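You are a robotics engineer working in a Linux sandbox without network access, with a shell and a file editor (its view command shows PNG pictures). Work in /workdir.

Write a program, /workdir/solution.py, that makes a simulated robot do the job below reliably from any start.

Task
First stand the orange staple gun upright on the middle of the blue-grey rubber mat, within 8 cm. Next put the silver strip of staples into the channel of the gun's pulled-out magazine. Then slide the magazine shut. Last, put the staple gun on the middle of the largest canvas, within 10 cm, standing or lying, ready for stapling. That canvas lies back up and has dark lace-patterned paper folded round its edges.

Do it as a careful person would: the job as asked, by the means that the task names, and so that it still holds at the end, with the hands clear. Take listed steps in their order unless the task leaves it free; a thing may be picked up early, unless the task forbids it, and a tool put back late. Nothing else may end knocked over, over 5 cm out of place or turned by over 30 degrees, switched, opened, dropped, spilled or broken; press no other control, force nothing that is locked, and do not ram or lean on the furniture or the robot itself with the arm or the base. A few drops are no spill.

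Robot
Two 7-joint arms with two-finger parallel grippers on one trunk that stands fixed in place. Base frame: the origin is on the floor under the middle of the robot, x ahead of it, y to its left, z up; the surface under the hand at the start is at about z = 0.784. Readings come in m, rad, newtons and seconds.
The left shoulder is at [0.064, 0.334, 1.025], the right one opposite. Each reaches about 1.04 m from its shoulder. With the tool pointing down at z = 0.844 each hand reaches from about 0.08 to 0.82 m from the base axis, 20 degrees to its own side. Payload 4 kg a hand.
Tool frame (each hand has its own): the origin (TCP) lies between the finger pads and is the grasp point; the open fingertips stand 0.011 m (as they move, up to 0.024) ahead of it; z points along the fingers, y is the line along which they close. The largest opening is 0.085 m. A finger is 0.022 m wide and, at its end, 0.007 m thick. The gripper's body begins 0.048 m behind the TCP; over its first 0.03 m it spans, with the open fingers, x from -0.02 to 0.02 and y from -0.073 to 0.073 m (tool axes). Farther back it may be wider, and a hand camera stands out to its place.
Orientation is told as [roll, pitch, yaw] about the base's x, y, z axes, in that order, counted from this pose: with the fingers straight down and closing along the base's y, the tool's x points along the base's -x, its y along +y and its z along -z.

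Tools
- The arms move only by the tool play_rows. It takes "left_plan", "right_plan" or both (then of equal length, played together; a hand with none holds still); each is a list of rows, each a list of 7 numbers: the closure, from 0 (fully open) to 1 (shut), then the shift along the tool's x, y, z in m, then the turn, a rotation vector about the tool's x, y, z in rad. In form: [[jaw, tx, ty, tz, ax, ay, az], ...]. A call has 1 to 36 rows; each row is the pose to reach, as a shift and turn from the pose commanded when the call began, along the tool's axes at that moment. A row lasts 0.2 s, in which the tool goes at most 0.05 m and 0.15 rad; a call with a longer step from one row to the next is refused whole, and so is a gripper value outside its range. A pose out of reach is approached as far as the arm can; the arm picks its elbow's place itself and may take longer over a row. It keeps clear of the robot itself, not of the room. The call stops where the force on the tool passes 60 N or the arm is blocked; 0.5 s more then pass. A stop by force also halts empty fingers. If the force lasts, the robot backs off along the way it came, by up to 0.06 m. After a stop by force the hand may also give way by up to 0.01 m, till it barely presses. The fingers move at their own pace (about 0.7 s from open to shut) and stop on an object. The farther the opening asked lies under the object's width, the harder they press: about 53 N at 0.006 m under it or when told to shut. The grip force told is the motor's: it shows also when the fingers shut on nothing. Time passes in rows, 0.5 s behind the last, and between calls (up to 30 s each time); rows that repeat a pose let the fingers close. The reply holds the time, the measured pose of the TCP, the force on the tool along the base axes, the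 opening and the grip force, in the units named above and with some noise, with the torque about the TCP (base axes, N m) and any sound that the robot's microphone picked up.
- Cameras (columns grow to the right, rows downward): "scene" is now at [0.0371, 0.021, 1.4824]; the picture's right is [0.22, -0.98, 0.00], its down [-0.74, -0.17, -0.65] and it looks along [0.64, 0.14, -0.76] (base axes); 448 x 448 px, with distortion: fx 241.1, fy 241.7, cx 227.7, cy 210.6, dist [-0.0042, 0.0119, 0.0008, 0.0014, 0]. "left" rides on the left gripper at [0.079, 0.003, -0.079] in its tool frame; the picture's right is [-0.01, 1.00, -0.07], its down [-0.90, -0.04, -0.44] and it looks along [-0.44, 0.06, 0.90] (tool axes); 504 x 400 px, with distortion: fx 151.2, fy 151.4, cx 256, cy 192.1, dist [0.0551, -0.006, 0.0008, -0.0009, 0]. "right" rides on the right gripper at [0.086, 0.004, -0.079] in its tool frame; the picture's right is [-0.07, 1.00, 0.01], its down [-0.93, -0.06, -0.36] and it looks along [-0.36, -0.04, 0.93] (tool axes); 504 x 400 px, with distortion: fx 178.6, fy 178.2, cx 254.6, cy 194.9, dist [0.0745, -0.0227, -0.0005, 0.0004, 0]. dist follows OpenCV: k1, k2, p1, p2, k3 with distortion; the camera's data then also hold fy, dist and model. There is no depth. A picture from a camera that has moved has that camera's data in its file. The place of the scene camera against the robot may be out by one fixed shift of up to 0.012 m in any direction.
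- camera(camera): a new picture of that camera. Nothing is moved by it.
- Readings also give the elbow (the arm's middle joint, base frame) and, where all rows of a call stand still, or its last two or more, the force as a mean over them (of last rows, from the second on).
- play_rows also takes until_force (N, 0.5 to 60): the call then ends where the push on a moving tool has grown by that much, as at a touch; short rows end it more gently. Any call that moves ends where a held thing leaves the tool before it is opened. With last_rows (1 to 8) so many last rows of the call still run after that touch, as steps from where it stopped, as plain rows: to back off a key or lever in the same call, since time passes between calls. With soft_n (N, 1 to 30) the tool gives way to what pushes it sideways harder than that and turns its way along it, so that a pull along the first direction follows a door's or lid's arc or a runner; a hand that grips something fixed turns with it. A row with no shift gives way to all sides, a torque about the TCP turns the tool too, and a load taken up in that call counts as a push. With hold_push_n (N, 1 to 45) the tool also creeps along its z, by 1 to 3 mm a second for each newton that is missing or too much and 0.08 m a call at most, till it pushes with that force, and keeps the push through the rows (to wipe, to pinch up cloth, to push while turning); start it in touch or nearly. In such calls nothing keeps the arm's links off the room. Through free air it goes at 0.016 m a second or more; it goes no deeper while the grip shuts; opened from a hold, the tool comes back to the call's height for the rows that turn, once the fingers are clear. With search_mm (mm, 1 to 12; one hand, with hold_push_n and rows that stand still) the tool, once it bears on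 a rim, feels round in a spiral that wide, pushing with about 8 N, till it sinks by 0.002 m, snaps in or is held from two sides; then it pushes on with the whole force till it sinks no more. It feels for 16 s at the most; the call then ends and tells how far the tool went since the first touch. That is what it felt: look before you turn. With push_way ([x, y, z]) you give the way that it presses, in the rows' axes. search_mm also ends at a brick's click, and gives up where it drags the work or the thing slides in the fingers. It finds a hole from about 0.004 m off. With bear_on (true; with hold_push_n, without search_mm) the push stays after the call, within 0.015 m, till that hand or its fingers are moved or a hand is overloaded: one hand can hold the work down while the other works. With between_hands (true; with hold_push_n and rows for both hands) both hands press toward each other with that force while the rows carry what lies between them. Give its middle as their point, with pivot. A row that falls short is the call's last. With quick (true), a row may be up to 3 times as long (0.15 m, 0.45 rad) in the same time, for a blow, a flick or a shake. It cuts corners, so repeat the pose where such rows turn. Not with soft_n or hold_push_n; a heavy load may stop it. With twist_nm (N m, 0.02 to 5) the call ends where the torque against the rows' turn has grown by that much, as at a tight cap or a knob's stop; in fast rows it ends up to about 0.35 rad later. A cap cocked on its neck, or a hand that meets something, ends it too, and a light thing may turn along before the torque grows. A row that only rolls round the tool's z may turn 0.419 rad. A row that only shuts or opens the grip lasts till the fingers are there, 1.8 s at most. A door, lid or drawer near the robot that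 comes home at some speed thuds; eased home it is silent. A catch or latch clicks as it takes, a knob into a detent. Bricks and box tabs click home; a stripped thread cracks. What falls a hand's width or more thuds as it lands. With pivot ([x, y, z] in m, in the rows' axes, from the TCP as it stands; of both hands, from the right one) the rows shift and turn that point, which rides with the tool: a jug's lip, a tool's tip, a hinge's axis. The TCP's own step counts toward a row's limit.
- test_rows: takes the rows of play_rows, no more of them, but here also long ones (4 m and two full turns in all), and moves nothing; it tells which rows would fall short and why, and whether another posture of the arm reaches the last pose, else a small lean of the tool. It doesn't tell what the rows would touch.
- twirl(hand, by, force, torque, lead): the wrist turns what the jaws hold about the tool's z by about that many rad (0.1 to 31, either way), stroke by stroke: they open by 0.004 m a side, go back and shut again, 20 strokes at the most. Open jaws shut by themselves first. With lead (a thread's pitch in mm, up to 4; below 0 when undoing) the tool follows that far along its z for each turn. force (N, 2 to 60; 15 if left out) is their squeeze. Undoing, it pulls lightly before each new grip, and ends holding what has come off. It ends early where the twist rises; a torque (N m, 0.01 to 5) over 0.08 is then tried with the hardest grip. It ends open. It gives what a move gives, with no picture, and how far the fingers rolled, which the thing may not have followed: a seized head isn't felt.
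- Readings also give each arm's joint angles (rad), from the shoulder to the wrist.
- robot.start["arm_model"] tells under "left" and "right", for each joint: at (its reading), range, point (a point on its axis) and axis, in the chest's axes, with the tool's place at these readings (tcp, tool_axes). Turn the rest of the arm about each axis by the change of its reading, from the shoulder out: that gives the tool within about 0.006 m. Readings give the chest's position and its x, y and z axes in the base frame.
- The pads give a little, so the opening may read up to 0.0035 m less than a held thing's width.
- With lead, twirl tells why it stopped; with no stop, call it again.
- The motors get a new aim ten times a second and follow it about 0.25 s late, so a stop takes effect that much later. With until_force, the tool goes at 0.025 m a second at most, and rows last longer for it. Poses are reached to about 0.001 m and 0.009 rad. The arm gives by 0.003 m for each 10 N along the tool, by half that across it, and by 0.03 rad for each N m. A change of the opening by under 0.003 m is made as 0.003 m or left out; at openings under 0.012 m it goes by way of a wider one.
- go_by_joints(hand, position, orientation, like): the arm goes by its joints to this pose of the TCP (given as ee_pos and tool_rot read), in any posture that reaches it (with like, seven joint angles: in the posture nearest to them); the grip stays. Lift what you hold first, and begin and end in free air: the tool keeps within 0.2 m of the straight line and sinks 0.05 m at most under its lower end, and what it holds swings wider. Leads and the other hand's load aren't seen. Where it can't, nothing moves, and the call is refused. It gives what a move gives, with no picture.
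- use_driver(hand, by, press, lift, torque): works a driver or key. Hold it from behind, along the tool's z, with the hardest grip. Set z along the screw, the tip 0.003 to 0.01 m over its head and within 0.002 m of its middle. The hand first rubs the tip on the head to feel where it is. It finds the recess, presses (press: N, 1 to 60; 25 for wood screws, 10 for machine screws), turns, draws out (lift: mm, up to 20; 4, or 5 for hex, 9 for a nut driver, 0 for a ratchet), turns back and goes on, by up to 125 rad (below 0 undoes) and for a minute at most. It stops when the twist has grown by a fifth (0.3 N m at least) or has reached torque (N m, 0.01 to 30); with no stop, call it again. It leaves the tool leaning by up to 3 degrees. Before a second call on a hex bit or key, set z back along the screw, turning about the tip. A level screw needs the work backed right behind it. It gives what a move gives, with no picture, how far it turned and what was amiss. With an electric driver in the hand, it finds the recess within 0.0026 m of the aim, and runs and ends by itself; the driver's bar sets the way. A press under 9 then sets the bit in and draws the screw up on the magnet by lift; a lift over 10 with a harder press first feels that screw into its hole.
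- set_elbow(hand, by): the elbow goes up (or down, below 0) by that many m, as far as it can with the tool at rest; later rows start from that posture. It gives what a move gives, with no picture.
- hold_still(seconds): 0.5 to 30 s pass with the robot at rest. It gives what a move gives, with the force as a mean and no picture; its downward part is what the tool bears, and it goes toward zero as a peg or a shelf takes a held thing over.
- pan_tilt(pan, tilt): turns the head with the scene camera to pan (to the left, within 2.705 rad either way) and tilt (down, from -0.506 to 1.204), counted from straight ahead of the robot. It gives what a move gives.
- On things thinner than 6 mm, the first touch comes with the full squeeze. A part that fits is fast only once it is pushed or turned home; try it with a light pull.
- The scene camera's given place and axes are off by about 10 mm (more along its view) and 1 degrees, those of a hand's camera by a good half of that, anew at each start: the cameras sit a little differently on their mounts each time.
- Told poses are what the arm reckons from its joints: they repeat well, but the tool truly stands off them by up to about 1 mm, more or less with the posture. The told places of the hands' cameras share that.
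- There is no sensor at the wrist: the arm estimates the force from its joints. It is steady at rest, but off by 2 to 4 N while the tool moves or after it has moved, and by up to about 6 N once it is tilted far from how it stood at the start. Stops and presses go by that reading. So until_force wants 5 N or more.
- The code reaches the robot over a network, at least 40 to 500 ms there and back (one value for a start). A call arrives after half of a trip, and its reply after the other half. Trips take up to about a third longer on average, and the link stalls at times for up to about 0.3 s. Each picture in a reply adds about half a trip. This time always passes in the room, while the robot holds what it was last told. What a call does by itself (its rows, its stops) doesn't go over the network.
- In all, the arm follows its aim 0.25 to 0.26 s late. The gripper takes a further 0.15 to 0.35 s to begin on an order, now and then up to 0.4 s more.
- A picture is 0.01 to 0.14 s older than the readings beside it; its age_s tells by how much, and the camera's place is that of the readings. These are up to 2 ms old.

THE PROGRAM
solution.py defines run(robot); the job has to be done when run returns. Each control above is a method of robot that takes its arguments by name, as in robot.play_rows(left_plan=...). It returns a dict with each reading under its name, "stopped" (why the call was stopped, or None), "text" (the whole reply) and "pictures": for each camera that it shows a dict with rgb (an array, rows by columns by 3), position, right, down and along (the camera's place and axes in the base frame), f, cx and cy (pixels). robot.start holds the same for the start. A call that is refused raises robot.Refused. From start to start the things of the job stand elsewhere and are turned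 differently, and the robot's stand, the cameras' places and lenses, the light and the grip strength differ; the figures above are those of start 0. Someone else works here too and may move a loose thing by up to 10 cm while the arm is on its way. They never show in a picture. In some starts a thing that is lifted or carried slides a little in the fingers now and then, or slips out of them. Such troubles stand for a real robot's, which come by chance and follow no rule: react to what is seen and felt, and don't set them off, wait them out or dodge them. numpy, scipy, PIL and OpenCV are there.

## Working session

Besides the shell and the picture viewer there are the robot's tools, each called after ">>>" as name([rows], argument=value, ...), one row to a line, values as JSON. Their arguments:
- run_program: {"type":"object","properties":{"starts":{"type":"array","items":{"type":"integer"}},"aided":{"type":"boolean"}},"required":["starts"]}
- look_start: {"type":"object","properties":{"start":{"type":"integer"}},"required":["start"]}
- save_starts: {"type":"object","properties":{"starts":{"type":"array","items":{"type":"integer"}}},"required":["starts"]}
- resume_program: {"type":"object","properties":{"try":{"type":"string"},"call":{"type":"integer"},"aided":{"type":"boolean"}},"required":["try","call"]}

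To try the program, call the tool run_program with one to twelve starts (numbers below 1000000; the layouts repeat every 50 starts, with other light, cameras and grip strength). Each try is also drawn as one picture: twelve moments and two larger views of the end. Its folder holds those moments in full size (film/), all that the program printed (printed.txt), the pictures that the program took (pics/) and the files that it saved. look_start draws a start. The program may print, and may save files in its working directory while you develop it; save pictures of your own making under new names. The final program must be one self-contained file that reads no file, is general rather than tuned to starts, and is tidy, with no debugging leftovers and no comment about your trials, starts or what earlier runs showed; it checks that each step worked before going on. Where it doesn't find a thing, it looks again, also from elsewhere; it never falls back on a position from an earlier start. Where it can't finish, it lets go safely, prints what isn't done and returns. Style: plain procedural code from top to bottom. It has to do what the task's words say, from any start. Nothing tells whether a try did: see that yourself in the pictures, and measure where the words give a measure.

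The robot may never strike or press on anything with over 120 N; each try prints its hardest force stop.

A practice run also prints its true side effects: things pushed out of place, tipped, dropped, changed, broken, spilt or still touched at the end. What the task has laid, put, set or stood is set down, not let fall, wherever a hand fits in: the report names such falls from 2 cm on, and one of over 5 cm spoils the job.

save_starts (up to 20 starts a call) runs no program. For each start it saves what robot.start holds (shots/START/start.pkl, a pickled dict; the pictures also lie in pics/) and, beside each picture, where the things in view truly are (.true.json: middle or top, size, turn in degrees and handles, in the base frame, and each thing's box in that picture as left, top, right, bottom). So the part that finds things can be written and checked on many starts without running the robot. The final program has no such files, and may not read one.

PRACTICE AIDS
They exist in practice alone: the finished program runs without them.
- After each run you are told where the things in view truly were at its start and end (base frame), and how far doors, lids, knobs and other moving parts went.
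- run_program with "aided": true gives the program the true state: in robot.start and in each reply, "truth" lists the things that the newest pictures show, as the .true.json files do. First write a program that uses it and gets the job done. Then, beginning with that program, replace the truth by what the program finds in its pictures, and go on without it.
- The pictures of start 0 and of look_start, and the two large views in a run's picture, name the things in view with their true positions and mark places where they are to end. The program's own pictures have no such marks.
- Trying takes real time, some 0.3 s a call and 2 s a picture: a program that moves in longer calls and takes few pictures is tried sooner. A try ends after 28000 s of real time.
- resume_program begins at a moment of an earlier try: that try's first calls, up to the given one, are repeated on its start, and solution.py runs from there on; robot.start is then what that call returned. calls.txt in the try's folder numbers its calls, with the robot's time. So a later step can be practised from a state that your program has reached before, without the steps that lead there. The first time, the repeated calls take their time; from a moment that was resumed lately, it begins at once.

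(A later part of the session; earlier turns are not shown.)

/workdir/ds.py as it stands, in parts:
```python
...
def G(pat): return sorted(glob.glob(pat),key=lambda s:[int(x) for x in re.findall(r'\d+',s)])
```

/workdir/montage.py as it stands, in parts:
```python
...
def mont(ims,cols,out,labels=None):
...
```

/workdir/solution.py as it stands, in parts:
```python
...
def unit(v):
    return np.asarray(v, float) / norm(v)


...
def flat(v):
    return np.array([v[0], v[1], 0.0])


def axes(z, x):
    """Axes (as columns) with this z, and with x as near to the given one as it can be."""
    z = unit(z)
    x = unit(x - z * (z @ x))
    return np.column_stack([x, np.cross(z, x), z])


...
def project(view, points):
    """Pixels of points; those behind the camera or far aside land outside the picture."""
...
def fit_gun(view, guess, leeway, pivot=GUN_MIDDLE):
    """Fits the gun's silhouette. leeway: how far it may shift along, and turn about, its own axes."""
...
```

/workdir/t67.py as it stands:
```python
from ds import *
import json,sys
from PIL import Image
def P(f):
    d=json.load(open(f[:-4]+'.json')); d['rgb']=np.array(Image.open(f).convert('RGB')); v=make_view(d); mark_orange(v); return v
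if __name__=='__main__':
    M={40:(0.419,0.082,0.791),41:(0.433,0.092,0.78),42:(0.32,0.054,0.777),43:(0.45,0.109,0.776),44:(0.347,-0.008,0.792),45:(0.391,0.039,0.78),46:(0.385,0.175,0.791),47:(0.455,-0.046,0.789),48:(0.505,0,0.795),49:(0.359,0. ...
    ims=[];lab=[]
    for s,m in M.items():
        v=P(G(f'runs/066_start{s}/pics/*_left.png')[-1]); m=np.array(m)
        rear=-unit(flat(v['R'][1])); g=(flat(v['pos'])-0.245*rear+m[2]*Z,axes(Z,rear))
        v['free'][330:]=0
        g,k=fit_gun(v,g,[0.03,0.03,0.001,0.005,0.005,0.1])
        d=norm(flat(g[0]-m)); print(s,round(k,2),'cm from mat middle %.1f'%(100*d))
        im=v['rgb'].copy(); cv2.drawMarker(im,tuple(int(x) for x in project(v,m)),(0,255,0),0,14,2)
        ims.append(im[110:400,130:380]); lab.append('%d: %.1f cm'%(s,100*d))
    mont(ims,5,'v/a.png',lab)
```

View /workdir/v/a.png

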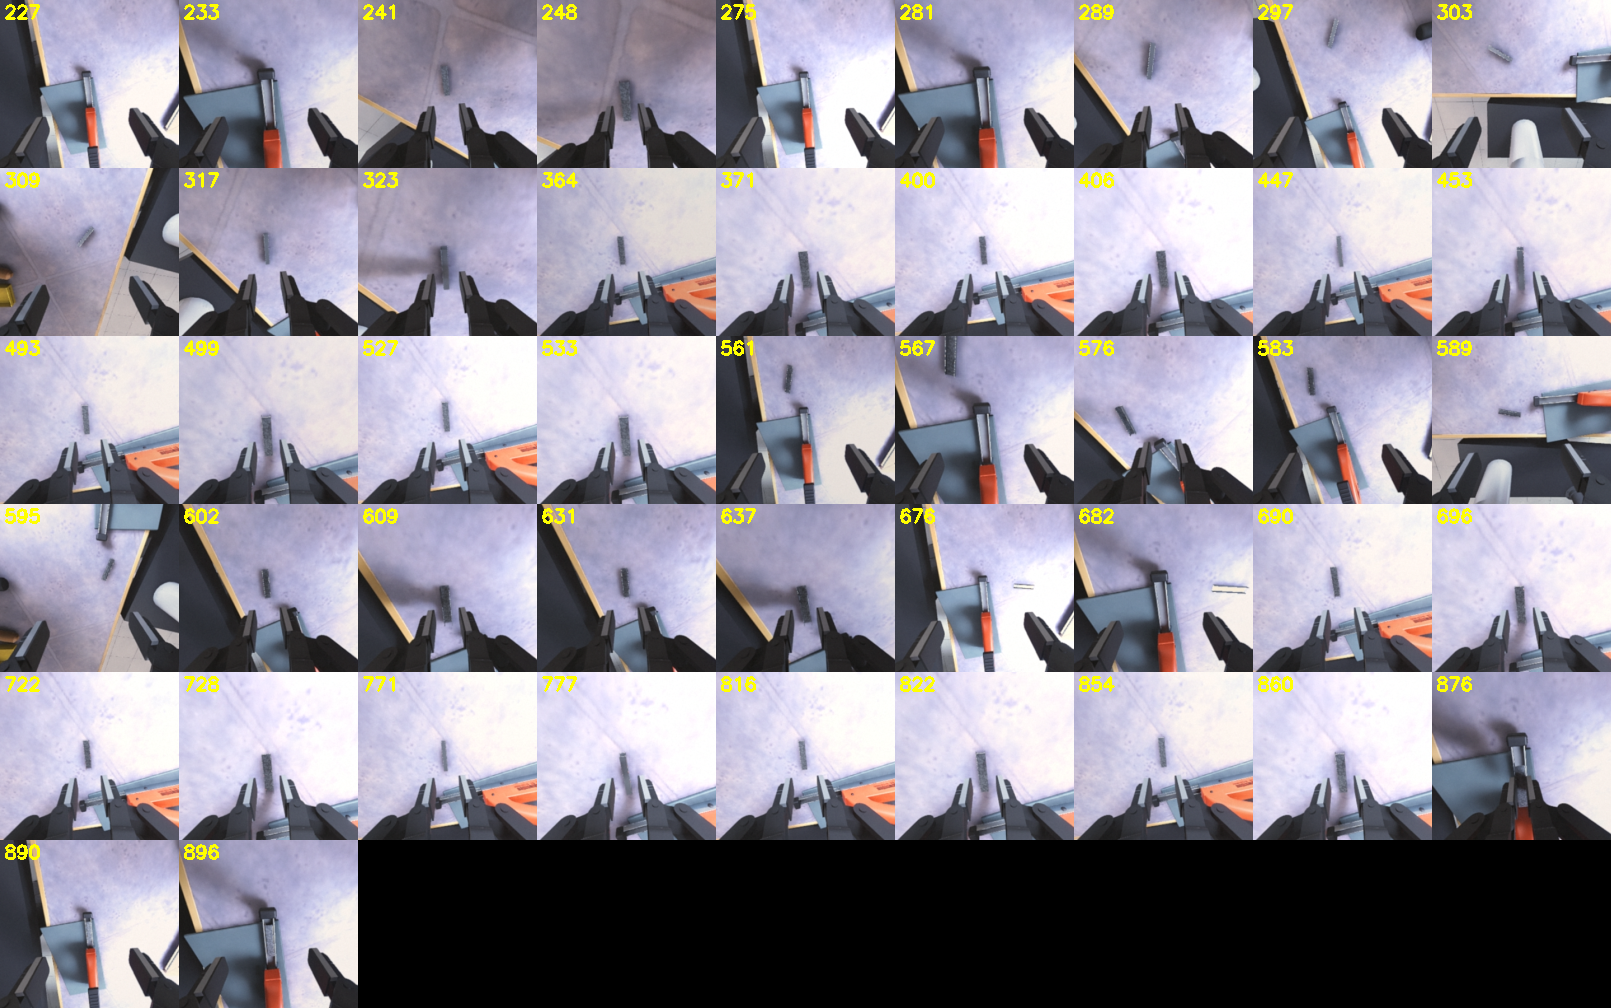

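>>> run_program(starts=[40140,40241,40342,40443,40544,40645,40746,40847,40948,41049,41110,41223])

```text
start 40140: the program ran to its end; ended at 377 s after 205 calls; force stops 0; side effects: none; picture: runs/067_start40140/film.png
truly, at the start (base frame, m): staple gun middle [0.533, -0.222, 0.799], turned -156.0 degrees; iron rest top [0.419, 0.082, 0.791], turned 72.0 degrees; strip of staples middle [0.613, 0.275, 0.789], turned 109.0 degrees; staple channel top [0.468, -0.079, 0.799], turned -156.0 degrees; staple magazine middle [0.472, -0.062, 0.799], slid to 0.095 (shut 0.0, open 0.095); large canvas middle [0.782, 0.074, 0.794], turned 0.0 degrees; staple gun lever middle [0.609, -0.211, 0.799], turned to -0.0 degrees (shut 0.0, open 27.0); silicone iron rest middle [0.419, 0.082, 0.788], turned 72.0 degrees
truly, at the end (base frame, m): staple gun middle [0.781, 0.075, 0.846], turned -45.0 degrees; iron rest top [0.419, 0.082, 0.791], turned 72.0 degrees; strip of staples middle [15.509, -29.977, -99.991], turned 180.0 degrees; staple channel top [0.817, 0.111, 0.79], turned -45.0 degrees; staple magazine middle [0.829, 0.123, 0.794], slid to 0.0 (shut 0.0, open 0.095); large canvas middle [0.782, 0.074, 0.794], turned 0.0 degrees; staple lifter middle [0.598, 0.499, 0.796], turned -3.0 degrees; staple box middle [0.539, 0.593, 0.795], turned -105.0 degrees; pine offcut middle [0.482, 0.745, 0.795], turned -9.0 degrees; sanding block middle [0.535, 0.835, 0.8], turned -2.0 degrees; pencil middle [0.715, 0.539, 0.789], turned -9.0 degrees
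truly, parts that move: staple magazine slides from 0 (shut) to 95 (open) mm: 95 at the start, 0 to 95 on the way, 0 at the end; staple gun lever turns from 0 (shut) to 27 (open) degrees: -0 at the start, -0 to -0 on the way, -0 at the end
Setback while standing the gun on the mat: the right hand lost its hold

start 40241: the program ran to its end; ended at 1033 s after 711 calls; force stops 0; side effects: none; picture: runs/067_start40241/film.png
truly, at the start (base frame, m): staple gun middle [0.549, -0.214, 0.789], turned 171.0 degrees; iron rest top [0.433, 0.092, 0.78], turned -171.0 degrees; strip of staples middle [0.437, 0.499, 0.778], turned -142.0 degrees; staple channel top [0.478, -0.074, 0.792], turned 171.0 degrees; staple magazine middle [0.481, -0.057, 0.792], slid to 0.0948 (shut 0.0, open 0.095); large canvas middle [0.839, 0.082, 0.783], turned -48.0 degrees; silicone iron rest middle [0.433, 0.092, 0.777], turned -171.0 degrees; staple gun lever middle [0.625, -0.2, 0.787], turned to -0.0 degrees (shut 0.0, open 27.0)
truly, at the end (base frame, m): staple gun middle [0.842, 0.074, 0.835], turned -82.0 degrees; iron rest top [0.432, 0.091, 0.78], turned -171.0 degrees; strip of staples middle [14.889, -30.285, -100.002], turned 0.0 degrees; staple magazine middle [0.909, 0.084, 0.783], slid to 0.0 (shut 0.0, open 0.095); large canvas middle [0.84, 0.083, 0.783], turned -47.0 degrees; staple box middle [0.557, 0.592, 0.784], turned -83.0 degrees; staple lifter middle [0.642, 0.495, 0.785], turned -10.0 degrees; pine offcut middle [0.508, 0.734, 0.784], turned -57.0 degrees
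truly, parts that move: staple magazine slides from 0 (shut) to 95 (open) mm: 94.8 at the start, 0 to 94.9 on the way, 0 at the end; staple gun lever turns from 0 (shut) to 27 (open) degrees: -0 at the start, -0 to -0 on the way, -0 at the end
Setback while loading the strip: the left hand lost its hold
Setback while loading the strip: the left hand lost its hold
Setback while loading the strip: the left hand lost its hold
Setback while standing the gun on the mat: the right hand lost its hold

start 40342: the program ran to its end; ended at 347 s after 196 calls; force stops 0; side effects: none; picture: runs/067_start40342/film.png
truly, at the start (base frame, m): staple gun middle [0.529, -0.15, 0.786], turned -155.0 degrees; iron rest top [0.321, 0.054, 0.777], turned -164.0 degrees; strip of staples middle [0.34, 0.5, 0.776], turned 143.0 degrees; staple channel top [0.462, -0.009, 0.786], turned -155.0 degrees; staple magazine middle [0.465, 0.008, 0.785], slid to 0.095 (shut 0.0, open 0.095); large canvas middle [0.798, 0.182, 0.78], turned 179.0 degrees; staple gun lever middle [0.605, -0.138, 0.785], turned to -0.0 degrees (shut 0.0, open 27.0); silicone iron rest middle [0.321, 0.054, 0.775], turned -164.0 degrees; staple lifter middle [0.582, 0.571, 0.783], turned -2.0 degrees; claw hammer middle [0.682, 0.441, 0.786], turned 12.0 degrees; staple box middle [0.526, 0.656, 0.782], turned -77.0 degrees; black lace paper middle [0.796, 0.18, 0.776], its own corners [[0.936, 0.331, 0.788], [0.649, 0.329, 0.793], [0.641, 0.033, 0.772], [0.929, 0.026, 0.79]], 86% lying open; pencil middle [0.731, 0.618, 0.776], turned 9.0 degrees
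truly, at the end (base frame, m): staple gun middle [0.787, 0.171, 0.832], turned -45.0 degrees; iron rest top [0.32, 0.054, 0.777], turned -164.0 degrees; strip of staples middle [16.009, -29.646, -100.004], turned -172.0 degrees; staple channel top [0.823, 0.207, 0.776], turned -45.0 degrees; staple magazine middle [0.835, 0.219, 0.781], slid to 0.0 (shut 0.0, open 0.095); large canvas middle [0.798, 0.182, 0.78], turned 179.0 degrees; staple lifter middle [0.582, 0.571, 0.783], turned -2.0 degrees; staple box middle [0.526, 0.656, 0.782], turned -77.0 degrees; pine offcut middle [0.485, 0.803, 0.782], turned 44.0 degrees; small canvas middle [0.706, -0.548, 0.78], turned -82.0 degrees; teal dotted cotton middle [0.707, -0.548, 0.772], its own corners [[0.551, -0.432, 0.772], [0.59, -0.7, 0.772], [0.859, -0.663, 0.772], [0.82, -0.395, 0.772]], 100% lying open
truly, parts that move: staple magazine slides from 0 (shut) to 95 (open) mm: 95 at the start, 0 to 95 on the way, 0 at the end; staple gun lever turns from 0 (shut) to 27 (open) degrees: -0 at the start, -0 to -0 on the way, -0 at the end

start 40443: the program ran to its end; ended at 339 s after 199 calls; force stops 0; side effects: none; picture: runs/067_start40443/film.png
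truly, at the start (base frame, m): staple gun middle [0.543, -0.219, 0.784], turned -156.0 degrees; iron rest top [0.45, 0.109, 0.776], turned -66.0 degrees; strip of staples middle [0.473, 0.392, 0.774], turned -2.0 degrees; staple channel top [0.478, -0.076, 0.784], turned -156.0 degrees; staple magazine middle [0.481, -0.059, 0.784], slid to 0.095 (shut 0.0, open 0.095); large canvas middle [0.84, 0.091, 0.779], turned -161.0 degrees; silicone iron rest middle [0.45, 0.109, 0.773], turned -66.0 degrees; staple gun lever middle [0.619, -0.208, 0.784], turned to -0.0 degrees (shut 0.0, open 27.0)
truly, at the end (base frame, m): staple gun middle [0.829, 0.085, 0.831], turned -36.0 degrees; iron rest top [0.45, 0.109, 0.776], turned -66.0 degrees; strip of staples middle [15.549, -29.959, -100.006], turned -1.0 degrees; staple channel top [0.859, 0.126, 0.775], turned -36.0 degrees; staple magazine middle [0.869, 0.14, 0.779], slid to 0.0 (shut 0.0, open 0.095); large canvas middle [0.84, 0.091, 0.779], turned -161.0 degrees; staple box middle [0.532, 0.601, 0.78], turned -130.0 degrees; staple lifter middle [0.607, 0.502, 0.781], turned -2.0 degrees; pine offcut middle [0.519, 0.76, 0.78], turned 1.0 degrees; sanding block middle [0.543, 0.839, 0.785], turned -1.0 degrees
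truly, parts that move: staple magazine slides from 0 (shut) to 95 (open) mm: 95 at the start, -0 to 95 on the way, 0 at the end; staple gun lever turns from 0 (shut) to 27 (open) degrees: -0 at the start, -0 to -0 on the way, -0 at the end
Setback while standing the gun on the mat: the gun is no longer where it was seen

start 40544: the program ran to its end; ended at 379 s after 190 calls; force stops 0; side effects: none; picture: runs/067_start40544/film.png
truly, at the start (base frame, m): staple gun middle [0.47, -0.275, 0.801], turned 161.0 degrees; iron rest top [0.347, -0.008, 0.792], turned -105.0 degrees; strip of staples middle [0.289, 0.407, 0.79], turned 32.0 degrees; staple channel top [0.424, -0.125, 0.804], turned 161.0 degrees; staple magazine middle [0.429, -0.109, 0.804], slid to 0.0948 (shut 0.0, open 0.095); large canvas middle [0.776, -0.027, 0.795], turned 152.0 degrees; silicone iron rest middle [0.347, -0.008, 0.789], turned -105.0 degrees; staple gun lever middle [0.547, -0.274, 0.799], turned to -0.0 degrees (shut 0.0, open 27.0); staple lifter middle [0.627, 0.427, 0.798], turned -6.0 degrees; black lace paper middle [0.773, -0.028, 0.791], its own corners [[0.966, 0.044, 0.803], [0.708, 0.171, 0.808], [0.568, -0.09, 0.787], [0.823, -0.225, 0.805]], 87% lying open; claw hammer middle [0.666, 0.314, 0.8], turned 5.0 degrees
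truly, at the end (base frame, m): staple gun middle [0.757, -0.027, 0.847], turned -71.0 degrees; iron rest top [0.343, -0.007, 0.792], turned -105.0 degrees; strip of staples middle [11.492, -31.709, -99.99], turned 0.0 degrees; staple channel top [0.805, -0.011, 0.791], turned -71.0 degrees; staple magazine middle [0.821, -0.005, 0.796], slid to 0.0 (shut 0.0, open 0.095); large canvas middle [0.776, -0.027, 0.795], turned 152.0 degrees; staple box middle [0.559, 0.532, 0.796], turned -48.0 degrees; staple lifter middle [0.627, 0.427, 0.798], turned -6.0 degrees; pine offcut middle [0.575, 0.687, 0.796], turned -19.0 degrees; silicone iron rest middle [0.343, -0.007, 0.789], turned -105.0 degrees; sanding block middle [0.606, 0.773, 0.801], turned -9.0 degrees
truly, parts that move: staple magazine slides from 0 (shut) to 95 (open) mm: 94.8 at the start, 0 to 94.9 on the way, 0 at the end; staple gun lever turns from 0 (shut) to 27 (open) degrees: -0 at the start, -0 to -0 on the way, -0 at the end

start 40645: the program ran to its end; ended at 353 s after 187 calls; force stops 0; side effects: none; picture: runs/067_start40645/film.png
truly, at the start (base frame, m): staple gun middle [0.516, -0.209, 0.789], turned 164.0 degrees; iron rest top [0.391, 0.039, 0.78], turned 76.0 degrees; strip of staples middle [0.616, 0.265, 0.778], turned 177.0 degrees; staple channel top [0.461, -0.063, 0.792], turned 164.0 degrees; staple magazine middle [0.465, -0.046, 0.792], slid to 0.0949 (shut 0.0, open 0.095); large canvas middle [0.821, -0.016, 0.783], turned -15.0 degrees; staple gun lever middle [0.593, -0.204, 0.787], turned to -0.0 degrees (shut 0.0, open 27.0); silicone iron rest middle [0.391, 0.039, 0.777], turned 76.0 degrees
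truly, at the end (base frame, m): staple gun middle [0.798, -0.003, 0.835], turned -61.0 degrees; iron rest top [0.391, 0.039, 0.78], turned 76.0 degrees; strip of staples middle [13.527, -30.874, -100.002], turned -179.0 degrees; staple channel top [0.843, 0.021, 0.779], turned -61.0 degrees; staple magazine middle [0.858, 0.03, 0.783], slid to 0.0 (shut 0.0, open 0.095); large canvas middle [0.821, -0.016, 0.783], turned -15.0 degrees; staple box middle [0.557, 0.595, 0.784], turned -110.0 degrees; staple lifter middle [0.625, 0.499, 0.785], turned 0.0 degrees; pine offcut middle [0.549, 0.73, 0.784], turned -42.0 degrees; small canvas middle [0.659, -0.62, 0.783], turned -86.0 degrees; teal dotted cotton middle [0.659, -0.621, 0.775], its own corners [[0.514, -0.492, 0.775], [0.53, -0.762, 0.775], [0.801, -0.747, 0.775], [0.785, -0.477, 0.775]], 100% lying open
truly, parts that move: staple magazine slides from 0 (shut) to 95 (open) mm: 94.9 at the start, -0 to 94.9 on the way, 0 at the end; staple gun lever turns from 0 (shut) to 27 (open) degrees: -0 at the start, -0 to -0 on the way, -0 at the end

start 40746: the program ran to its end; ended at 420 s after 223 calls; force stops 0; side effects: none; picture: runs/067_start40746/film.png
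truly, at the start (base frame, m): staple gun middle [0.519, -0.185, 0.799], turned -156.0 degrees; iron rest top [0.386, 0.174, 0.791], turned -91.0 degrees; strip of staples middle [0.43, 0.293, 0.789], turned -76.0 degrees; staple channel top [0.454, -0.043, 0.799], turned -156.0 degrees; staple magazine middle [0.457, -0.026, 0.799], slid to 0.095 (shut 0.0, open 0.095); large canvas middle [0.914, 0.142, 0.794], turned 106.0 degrees; staple gun lever middle [0.595, -0.175, 0.799], turned to -0.0 degrees (shut 0.0, open 27.0); silicone iron rest middle [0.386, 0.174, 0.788], turned -91.0 degrees
truly, at the end (base frame, m): staple gun middle [0.903, 0.137, 0.846], turned -40.0 degrees; iron rest top [0.386, 0.174, 0.791], turned -91.0 degrees; strip of staples middle [15.523, -29.925, -99.991], turned 9.0 degrees; staple channel top [0.936, 0.176, 0.79], turned -40.0 degrees; staple magazine middle [0.947, 0.189, 0.794], slid to 0.0 (shut 0.0, open 0.095); large canvas middle [0.914, 0.142, 0.794], turned 106.0 degrees; staple lifter middle [0.58, 0.532, 0.796], turned -12.0 degrees; staple box middle [0.526, 0.618, 0.795], turned -98.0 degrees; pine offcut middle [0.449, 0.771, 0.795], turned 4.0 degrees; silicone iron rest middle [0.386, 0.174, 0.788], turned -91.0 degrees; small canvas middle [0.689, -0.585, 0.794], turned -82.0 degrees; teal dotted cotton middle [0.69, -0.585, 0.786], its own corners [[0.536, -0.467, 0.786], [0.57, -0.735, 0.786], [0.84, -0.702, 0.786], [0.806, -0.434, 0.786]], 100% lying open
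truly, parts that move: staple magazine slides from 0 (shut) to 95 (open) mm: 95 at the start, 0 to 95 on the way, 0 at the end; staple gun lever turns from 0 (shut) to 27 (open) degrees: -0 at the start, -0 to -0 on the way, -0 at the end

start 40847: the program ran to its end; ended at 381 s after 224 calls; force stops 0; side effects: none; picture: runs/067_start40847/film.png
truly, at the start (base frame, m): staple gun middle [0.512, -0.271, 0.801], turned 152.0 degrees; iron rest top [0.455, -0.046, 0.789], turned -8.0 degrees; strip of staples middle [0.361, 0.126, 0.788], turned -62.0 degrees; staple channel top [0.468, -0.122, 0.81], turned 152.0 degrees; staple magazine middle [0.474, -0.105, 0.81], slid to 0.095 (shut 0.0, open 0.095); large canvas middle [0.817, -0.035, 0.792], turned -122.0 degrees; silicone iron rest middle [0.455, -0.046, 0.787], turned -8.0 degrees; staple gun lever middle [0.589, -0.272, 0.796], turned to -0.0 degrees (shut 0.0, open 27.0)
truly, at the end (base frame, m): staple gun middle [0.811, -0.041, 0.845], turned -79.0 degrees; iron rest top [0.454, -0.046, 0.789], turned -8.0 degrees; strip of staples middle [11.127, -31.846, -99.992], turned 177.0 degrees; staple magazine middle [0.877, -0.027, 0.793], slid to 0.0 (shut 0.0, open 0.095); large canvas middle [0.817, -0.035, 0.792], turned -122.0 degrees; silicone iron rest middle [0.454, -0.046, 0.787], turned -8.0 degrees; staple box middle [0.631, 0.535, 0.794], turned -62.0 degrees; staple lifter middle [0.672, 0.429, 0.795], turned -18.0 degrees; pine offcut middle [0.604, 0.67, 0.794], turned 9.0 degrees
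truly, parts that move: staple magazine slides from 0 (shut) to 95 (open) mm: 95 at the start, -0 to 95 on the way, 0 at the end; staple gun lever turns from 0 (shut) to 27 (open) degrees: -0 at the start, -0 to -0 on the way, -0 at the end

start 40948: the program ran to its end; ended at 360 s after 189 calls; force stops 0; side effects: none; picture: runs/067_start40948/film.png
truly, at the start (base frame, m): staple gun middle [0.578, -0.214, 0.807], turned 159.0 degrees; iron rest top [0.505, 0.0, 0.795], turned -2.0 degrees; strip of staples middle [0.382, 0.24, 0.794], turned -84.0 degrees; staple channel top [0.508, -0.075, 0.817], turned 159.0 degrees; staple magazine middle [0.511, -0.057, 0.817], slid to 0.095 (shut 0.0, open 0.095); large canvas middle [0.768, 0.12, 0.798], turned 12.0 degrees; silicone iron rest middle [0.505, 0.0, 0.793], turned -2.0 degrees; staple gun lever middle [0.654, -0.201, 0.802], turned to -0.0 degrees (shut 0.0, open 27.0); black lace paper middle [0.769, 0.123, 0.794], its own corners [[0.667, -0.057, 0.807], [0.947, 0.012, 0.812], [0.887, 0.302, 0.79], [0.605, 0.242, 0.808]], 86% lying open
truly, at the end (base frame, m): staple gun middle [0.772, 0.122, 0.85], turned -32.0 degrees; iron rest top [0.505, 0.0, 0.795], turned -2.0 degrees; strip of staples middle [16.644, -29.394, -99.986], turned -1.0 degrees; staple channel top [0.799, 0.166, 0.794], turned -32.0 degrees; staple magazine middle [0.808, 0.18, 0.799], slid to 0.0 (shut 0.0, open 0.095); large canvas middle [0.768, 0.12, 0.798], turned 12.0 degrees; staple lifter middle [0.612, 0.504, 0.801], turned -7.0 degrees; staple box middle [0.554, 0.586, 0.8], turned -95.0 degrees; pine offcut middle [0.493, 0.74, 0.8], turned -31.0 degrees; silicone iron rest middle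 [0.505, 0.0, 0.793], turned -2.0 degrees; sanding block middle [0.539, 0.843, 0.805], turned 1.0 degrees
truly, parts that move: staple magazine slides from 0 (shut) to 95 (open) mm: 95 at the start, -0 to 95 on the way, 0 at the end; staple gun lever turns from 0 (shut) to 27 (open) degrees: -0 at the start, -0 to -0 on the way, -0 at the end

start 41049: the program ran to its end; ended at 320 s after 189 calls; force stops 0; side effects: none; picture: runs/067_start41049/film.png
truly, at the start (base frame, m): staple gun middle [0.571, -0.179, 0.794], turned -152.0 degrees; iron rest top [0.359, 0.05, 0.785], turned 12.0 degrees; strip of staples middle [0.363, 0.388, 0.784], turned -118.0 degrees; staple channel top [0.498, -0.041, 0.794], turned -152.0 degrees; staple magazine middle [0.5, -0.023, 0.794], slid to 0.095 (shut 0.0, open 0.095); large canvas middle [0.829, 0.121, 0.788], turned 40.0 degrees; silicone iron rest middle [0.359, 0.05, 0.783], turned 12.0 degrees; staple gun lever middle [0.646, -0.164, 0.793], turned to -0.0 degrees (shut 0.0, open 27.0)
truly, at the end (base frame, m): staple gun middle [0.827, 0.117, 0.841], turned -79.0 degrees; iron rest top [0.359, 0.05, 0.785], turned 12.0 degrees; strip of staples middle [17.16, -29.066, -99.996], turned 1.0 degrees; staple magazine middle [0.894, 0.13, 0.789], slid to 0.0 (shut 0.0, open 0.095); large canvas middle [0.829, 0.121, 0.788], turned 40.0 degrees; staple lifter middle [0.594, 0.531, 0.791], turned 2.0 degrees; staple box middle [0.514, 0.638, 0.79], turned -40.0 degrees; pine offcut middle [0.514, 0.768, 0.79], turned 13.0 degrees
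truly, parts that move: staple magazine slides from 0 (shut) to 95 (open) mm: 95 at the start, -0 to 95 on the way, 0 at the end; staple gun lever turns from 0 (shut) to 27 (open) degrees: -0 at the start, -0 to -0 on the way, -0 at the end

start 41110: the program ran to its end; ended at 323 s after 194 calls; force stops 0; side effects: none; picture: runs/067_start41110/film.png
truly, at the start (base frame, m): staple gun middle [0.545, -0.191, 0.793], turned -154.0 degrees; iron rest top [0.347, -0.011, 0.785], turned 12.0 degrees; strip of staples middle [0.282, 0.249, 0.783], turned -171.0 degrees; staple channel top [0.476, -0.05, 0.793], turned -154.0 degrees; staple magazine middle [0.48, -0.033, 0.793], slid to 0.095 (shut 0.0, open 0.095); large canvas middle [0.832, 0.109, 0.788], turned -65.0 degrees; staple gun lever middle [0.621, -0.179, 0.793], turned to -0.0 degrees (shut 0.0, open 27.0); silicone iron rest middle [0.347, -0.011, 0.782], turned 12.0 degrees
truly, at the end (base frame, m): staple gun middle [0.829, 0.099, 0.84], turned -35.0 degrees; iron rest top [0.346, -0.011, 0.785], turned 12.0 degrees; strip of staples middle [16.201, -29.593, -99.997], turned 179.0 degrees; staple channel top [0.859, 0.141, 0.784], turned -35.0 degrees; staple magazine middle [0.868, 0.155, 0.788], slid to 0.0 (shut 0.0, open 0.095); large canvas middle [0.832, 0.109, 0.788], turned -65.0 degrees; staple box middle [0.521, 0.606, 0.789], turned -89.0 degrees; staple lifter middle [0.599, 0.52, 0.79], turned 9.0 degrees; pine offcut middle [0.52, 0.747, 0.789], turned -21.0 degrees; silicone iron rest middle [0.346, -0.011, 0.782], turned 12.0 degrees
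truly, parts that move: staple magazine slides from 0 (shut) to 95 (open) mm: 95 at the start, -0 to 95 on the way, 0 at the end; staple gun lever turns from 0 (shut) to 27 (open) degrees: -0 at the start, -0 to -0 on the way, -0 at the end

start 41223: the program ran to its end; ended at 390 s after 198 calls; force stops 0; side effects: none; picture: runs/067_start41223/film.png
truly, at the start (base frame, m): staple gun middle [0.494, -0.275, 0.8], turned 163.0 degrees; iron rest top [0.388, -0.056, 0.791], turned 97.0 degrees; strip of staples middle [0.594, 0.134, 0.789], turned -30.0 degrees; staple channel top [0.442, -0.128, 0.803], turned 163.0 degrees; staple magazine middle [0.447, -0.111, 0.803], slid to 0.0948 (shut 0.0, open 0.095); large canvas middle [0.837, -0.01, 0.794], turned 157.0 degrees; staple gun lever middle [0.57, -0.272, 0.798], turned to -0.0 degrees (shut 0.0, open 27.0); silicone iron rest middle [0.388, -0.056, 0.788], turned 97.0 degrees
truly, at the end (base frame, m): staple gun middle [0.822, -0.016, 0.846], turned -67.0 degrees; iron rest top [0.388, -0.056, 0.791], turned 97.0 degrees; strip of staples middle [12.702, -31.268, -99.991], turned 0.0 degrees; staple channel top [0.869, 0.004, 0.79], turned -67.0 degrees; staple magazine middle [0.885, 0.01, 0.794], slid to 0.0 (shut 0.0, open 0.095); large canvas middle [0.837, -0.01, 0.794], turned 157.0 degrees; staple box middle [0.553, 0.536, 0.795], turned -118.0 degrees; staple lifter middle [0.623, 0.436, 0.796], turned -8.0 degrees; pine offcut middle [0.582, 0.654, 0.795], turned 1.0 degrees; silicone iron rest middle [0.388, -0.056, 0.788], turned 97.0 degrees; sanding block middle [0.59, 0.777, 0.8], turned -7.0 degrees
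truly, parts that move: staple magazine slides from 0 (shut) to 95 (open) mm: 94.8 at the start, 0 to 95 on the way, 0 at the end; staple gun lever turns from 0 (shut) to 27 (open) degrees: -0 at the start, -0 to -0 on the way, -0 at the end
Setback while standing the gun on the mat: the gun is no longer where it was seen
```

```bash
cd /workdir && cat > t69.py <<'EOF'
from t67 import *
M={40140:(0.419,0.082,0.791),40241:(0.432,0.091,0.78),40342:(0.32,0.054,0.777),40443:(0.45,0.109,0.776),40544:(0.345,-0.008,0.792),40645:(0.391,0.039,0.78),40746:(0.386,0.174,0.791),40847:(0.455,-0.046,0.789),40948:(0.505,0,0.795),41049:(0.359,0.05,0.785),41110:(0.346,-0.011,0.785),41223:(0.388,-0.056,0.791)}
ims=[];lab=[]
for s,m in M.items():
    v=P(G(f'runs/067_start{s}/pics/*_left.png')[-1]); m=np.array(m)
    rear=-unit(flat(v['R'][1])); g=(flat(v['pos'])-0.245*rear+m[2]*Z,axes(Z,rear))
    v['free'][310:]=0
    g,k=fit_gun(v,g,[0.03,0.03,0.001,0.005,0.005,0.1])
    d=norm(flat(g[0]-m)); print(s,round(k,2),'%.1f cm'%(100*d),end='; ')
    im=v['rgb'].copy(); cv2.drawMarker(im,tuple(int(x) for x in project(v,m)),(0,255,0),0,14,2)
    ims.append(im[110:400,130:380]); lab.append('%d: %.1f cm'%(s,100*d))
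mont(ims,6,'v/a.png',lab)
EOF
python3 t69.py; echo; md5sum solution.py runs/066_start40/solution.py runs/067_start41223/solution.py; grep -c "lost its hold" runs/06[67]_*/printed.txt | grep -v ":0"
```

```text
40140 0.95 1.8 cm; 40241 0.56 1.6 cm; 40342 0.66 3.3 cm; 40443 0.53 0.5 cm; 40544 0.82 5.0 cm; 40645 0.96 2.1 cm; 40746 0.71 4.4 cm; 40847 0.86 3.1 cm; 40948 0.54 0.2 cm; 41049 0.82 4.4 cm; 41110 0.8 4.7 cm; 41223 0.8 3.1 cm; 
bf637ad4ab3fed8ae368a2d6e8cd7e23  solution.py
bf637ad4ab3fed8ae368a2d6e8cd7e23  runs/066_start40/solution.py
bf637ad4ab3fed8ae368a2d6e8cd7e23  runs/067_start41223/solution.py
runs/066_start42/printed.txt:5
runs/066_start46/printed.txt:1
runs/067_start40140/printed.txt:1
runs/067_start40241/printed.txt:4
```

View /workdir/v/a.png

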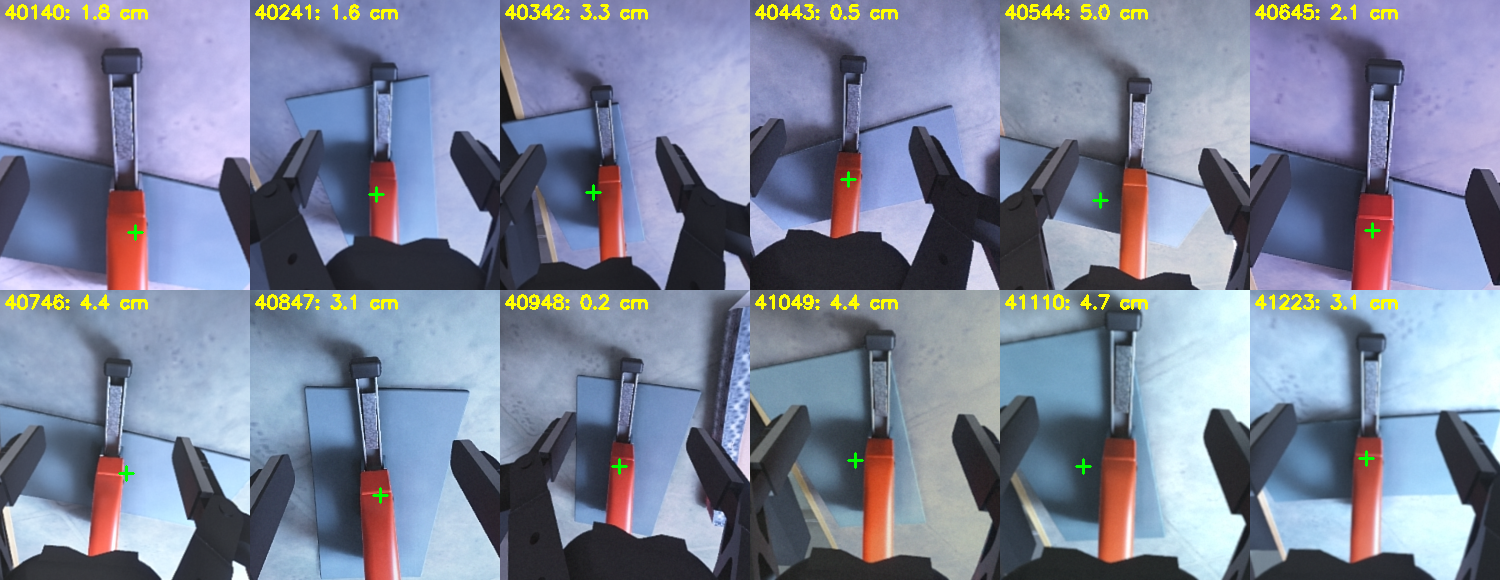

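View /workdir/runs/067_start40241/film.png

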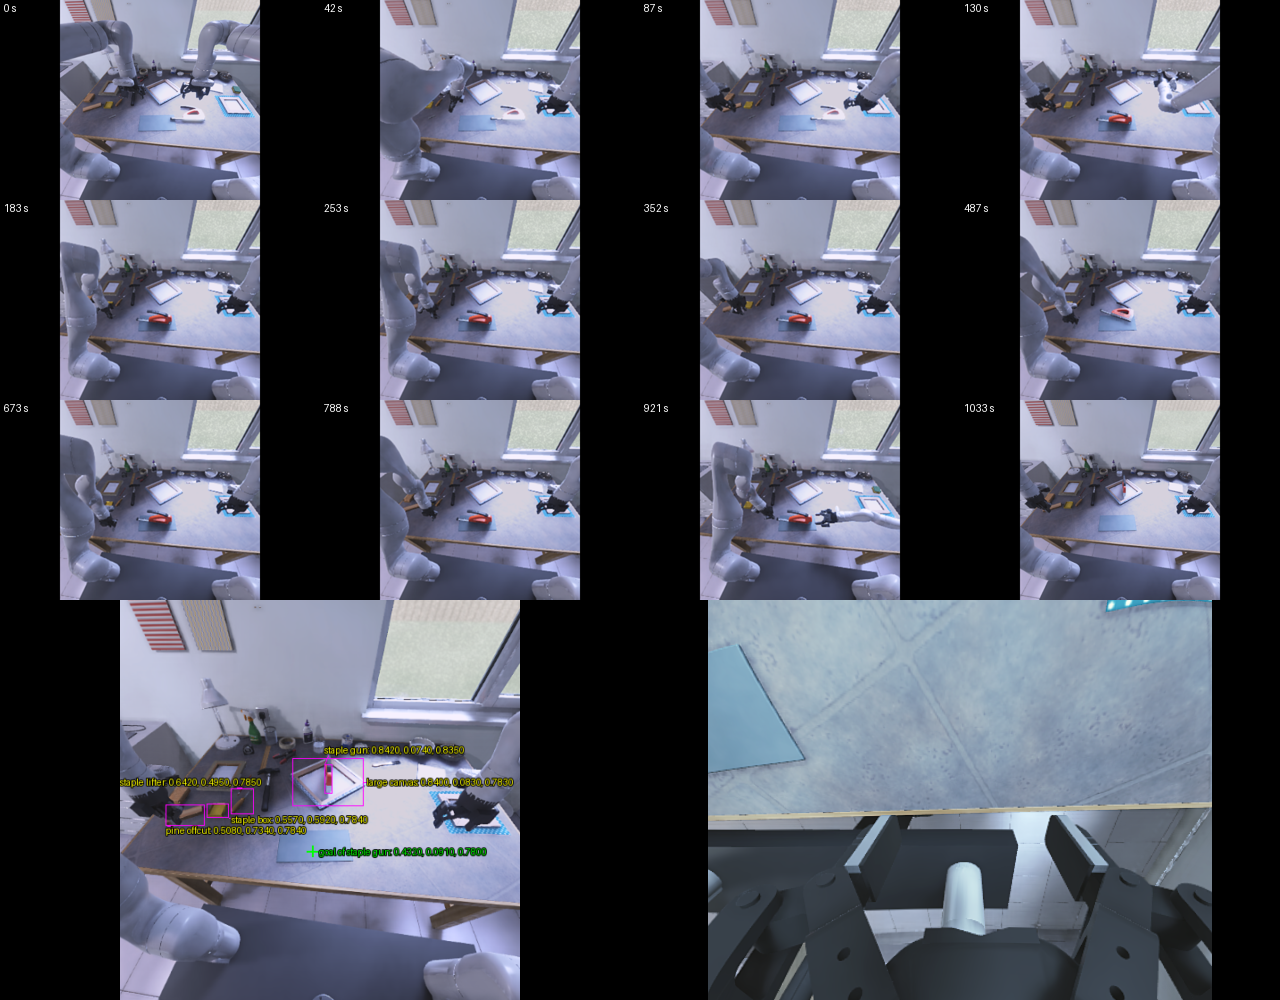

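```bash
cd /workdir && cat > t68.py <<'EOF'
from t67 import *
fs=G('runs/067_start40241/pics/*_*t.png'); n=[int(os.path.basename(f)[:3]) for f in fs]
fs=[f for f,k in zip(fs,n) if k+1 not in n and 130<k<480]
print(len(fs))
print(' '.join('%s(%.2f,%.2f,%.2f)'%(os.path.basename(f)[:5],*P(f)['pos']) for f in fs))
mont([cv2.resize(P(f)['rgb'][30:400,40:460],None,fx=0.5,fy=0.5,interpolation=cv2.INTER_AREA) for f in fs],7,'v/a.png',[os.path.basename(f)[:5] for f in fs])
EOF
python3 t68.py
```

```text
34
147_r(0.26,-0.01,1.15) 152_l(0.43,0.36,1.06) 159_l(0.43,0.32,0.94) 167_l(0.40,0.50,0.97) 174_l(0.39,0.51,0.90) 202_l(0.39,0.52,0.97) 208_l(0.39,0.52,0.90) 249_r(0.26,-0.01,1.15) 255_l(0.43,0.36,1.06) 261_l(0.43,0.32,0.94) 269_l(0.36,0.53,0.97) 277_l(0.36,0.47,1.07) 283_l(0.37,0.46,1.07) 289_l(0.37,0.44,1.07) 297_l(0.37,0.44,0.97) 303_l(0.36,0.44,0.90) 339_l(0.44,0.44,0.97) 345_l(0.45,0.43,0.90) 374_l(0.45,0.44,0.97) 380_l(0.44,0.44,0.90) 412_r(0.26,-0.01,1.15) 415_r(0.60,-0.03,0.92) 419_r(0.57,-0.02,0.93) 422_r(0.56,-0.02,0.94) 427_r(0.56,-0.02,0.94) 435_r(0.50,0.05,1.16) 439_r(0.59,-0.05,0.93) 444_r(0.59,-0.05,0.93) 447_r(0.52,-0.25,0.97) 450_r(0.46,-0.10,0.94) 453_r(0.34,0.01,0.94) 467_r(0.26,-0.01,1.15) 472_l(0.44,0.36,1.06) 479_l(0.44,0.32,0.94)
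```

View /workdir/v/a.png

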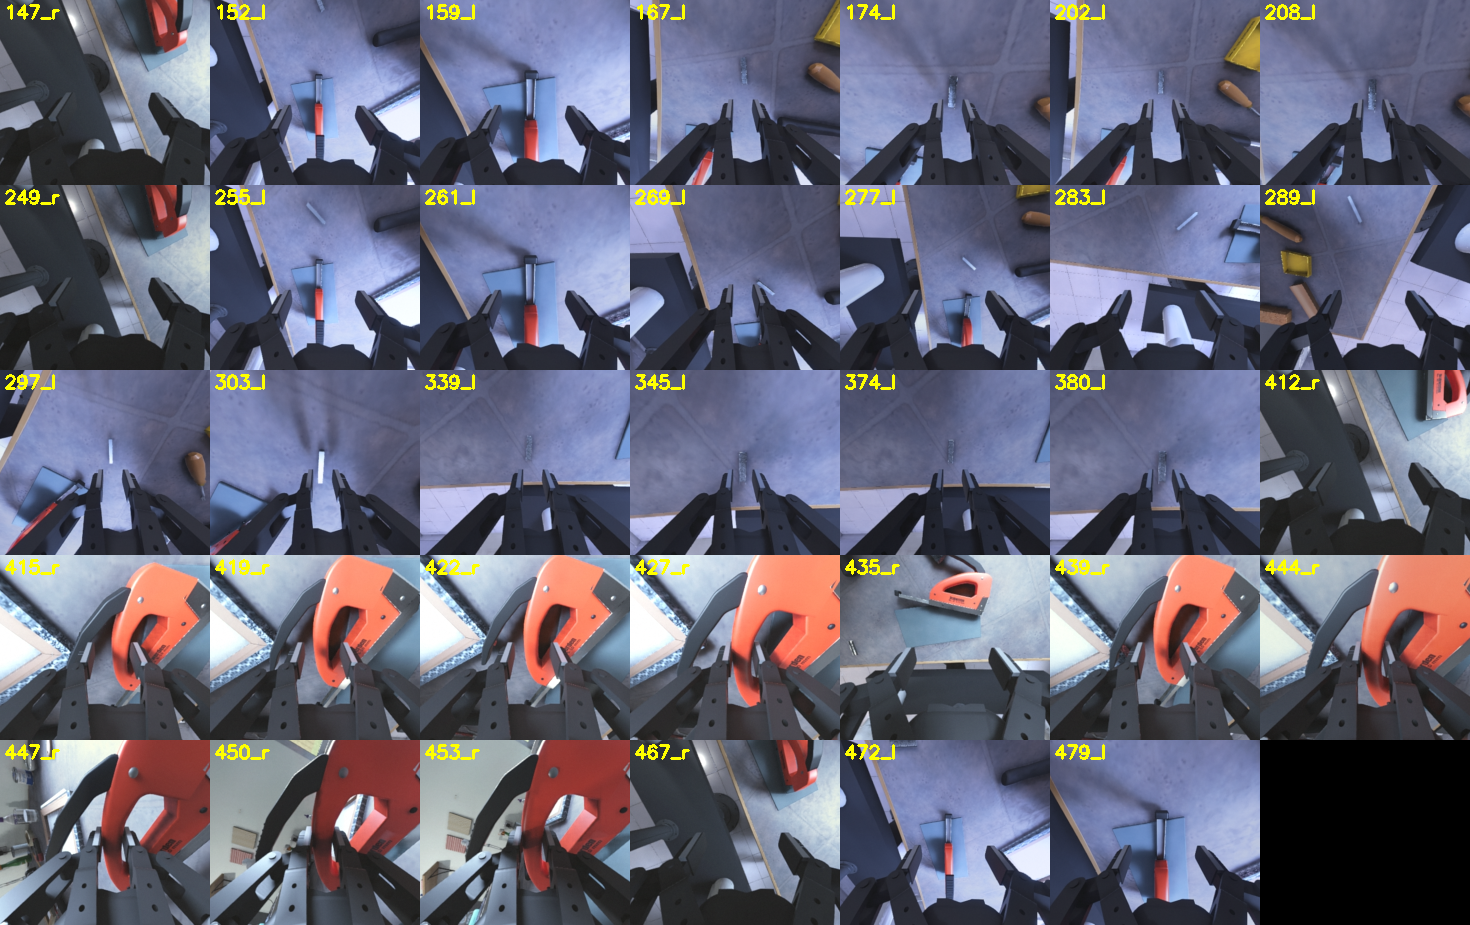

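```bash
cd /workdir && ls runs/067_start40241/film; cat > t68.py <<'EOF'
from t67 import *
d='runs/067_start40241/'
fs=[d+'pics/%s_left.png'%k for k in (303,339,345,374)]
ims=[P(f)['rgb'] for f in fs]
fl=G(d+'film/*.png')
ims+=[np.array(Image.open(f).convert('RGB'))[:400] for f in fl[6:8]]
mont(ims,3,'v/a.png',[os.path.basename(f) for f in fs+fl[6:8]])
EOF
python3 t68.py; awk '$2>415 && $2<545 && $4!="camera"{printf "%s:%s:%s ", $1,$2,substr($4,1,4)}' runs/067_start40241/calls.txt
```

```text
00_0s.png
01_42s.png
02_87s.png
03_130s.png
04_183s.png
05_253s.png
06_352s.png
07_487s.png
08_673s.png
09_788s.png
10_921s.png
11_1033s.png
286:415.9:play 287:418.9:play 288:421.0:play 289:422.4:play 290:423.6:play 291:425.1:play 292:436.7:go_b 293:438.4:play 294:439.6:play 295:440.7:hold 300:445.3:play 301:446.4:hold 306:450.7:play 307:451.7:play 308:452.6:play 309:455.7:play 310:456.9:play 311:457.7:play 312:458.5:play 313:459.4:play 314:460.2:play 315:461.0:play 316:462.4:play 317:463.2:play 318:464.5:play 319:465.3:play 320:466.3:play 321:467.1:play 322:468.0:play 323:468.8:play 324:469.6:play 325:472.5:play 326:474.1:play 327:474.9:play 328:476.3:play 329:477.4:hold 334:481.9:play 335:483.0:hold 340:487.3:play 341:490.6:play 342:491.8:play 343:492.6:play 344:493.4:play 345:494.3:play 346:495.7:play 347:496.5:play 348:497.7:play 349:498.6:play 350:502.4:play 351:503.5:play 352:504.7:play 353:506.4:play 354:509.6:play 355:511.0:play 356:511.8:play 357:512.6:play 358:513.5:play 359:514.3:play 360:516.2:play 361:517.2:play 362:518.7:play 363:520.1:play 364:521.5:play 365:522.8:play 366:527.3:go_b 367:529.9:play 368:531.0:hold 370:538.5:play 371:539.6:hold 373:540.8:play 374:541.9:hold 376:543.1:play 377:544.3:hold 
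```

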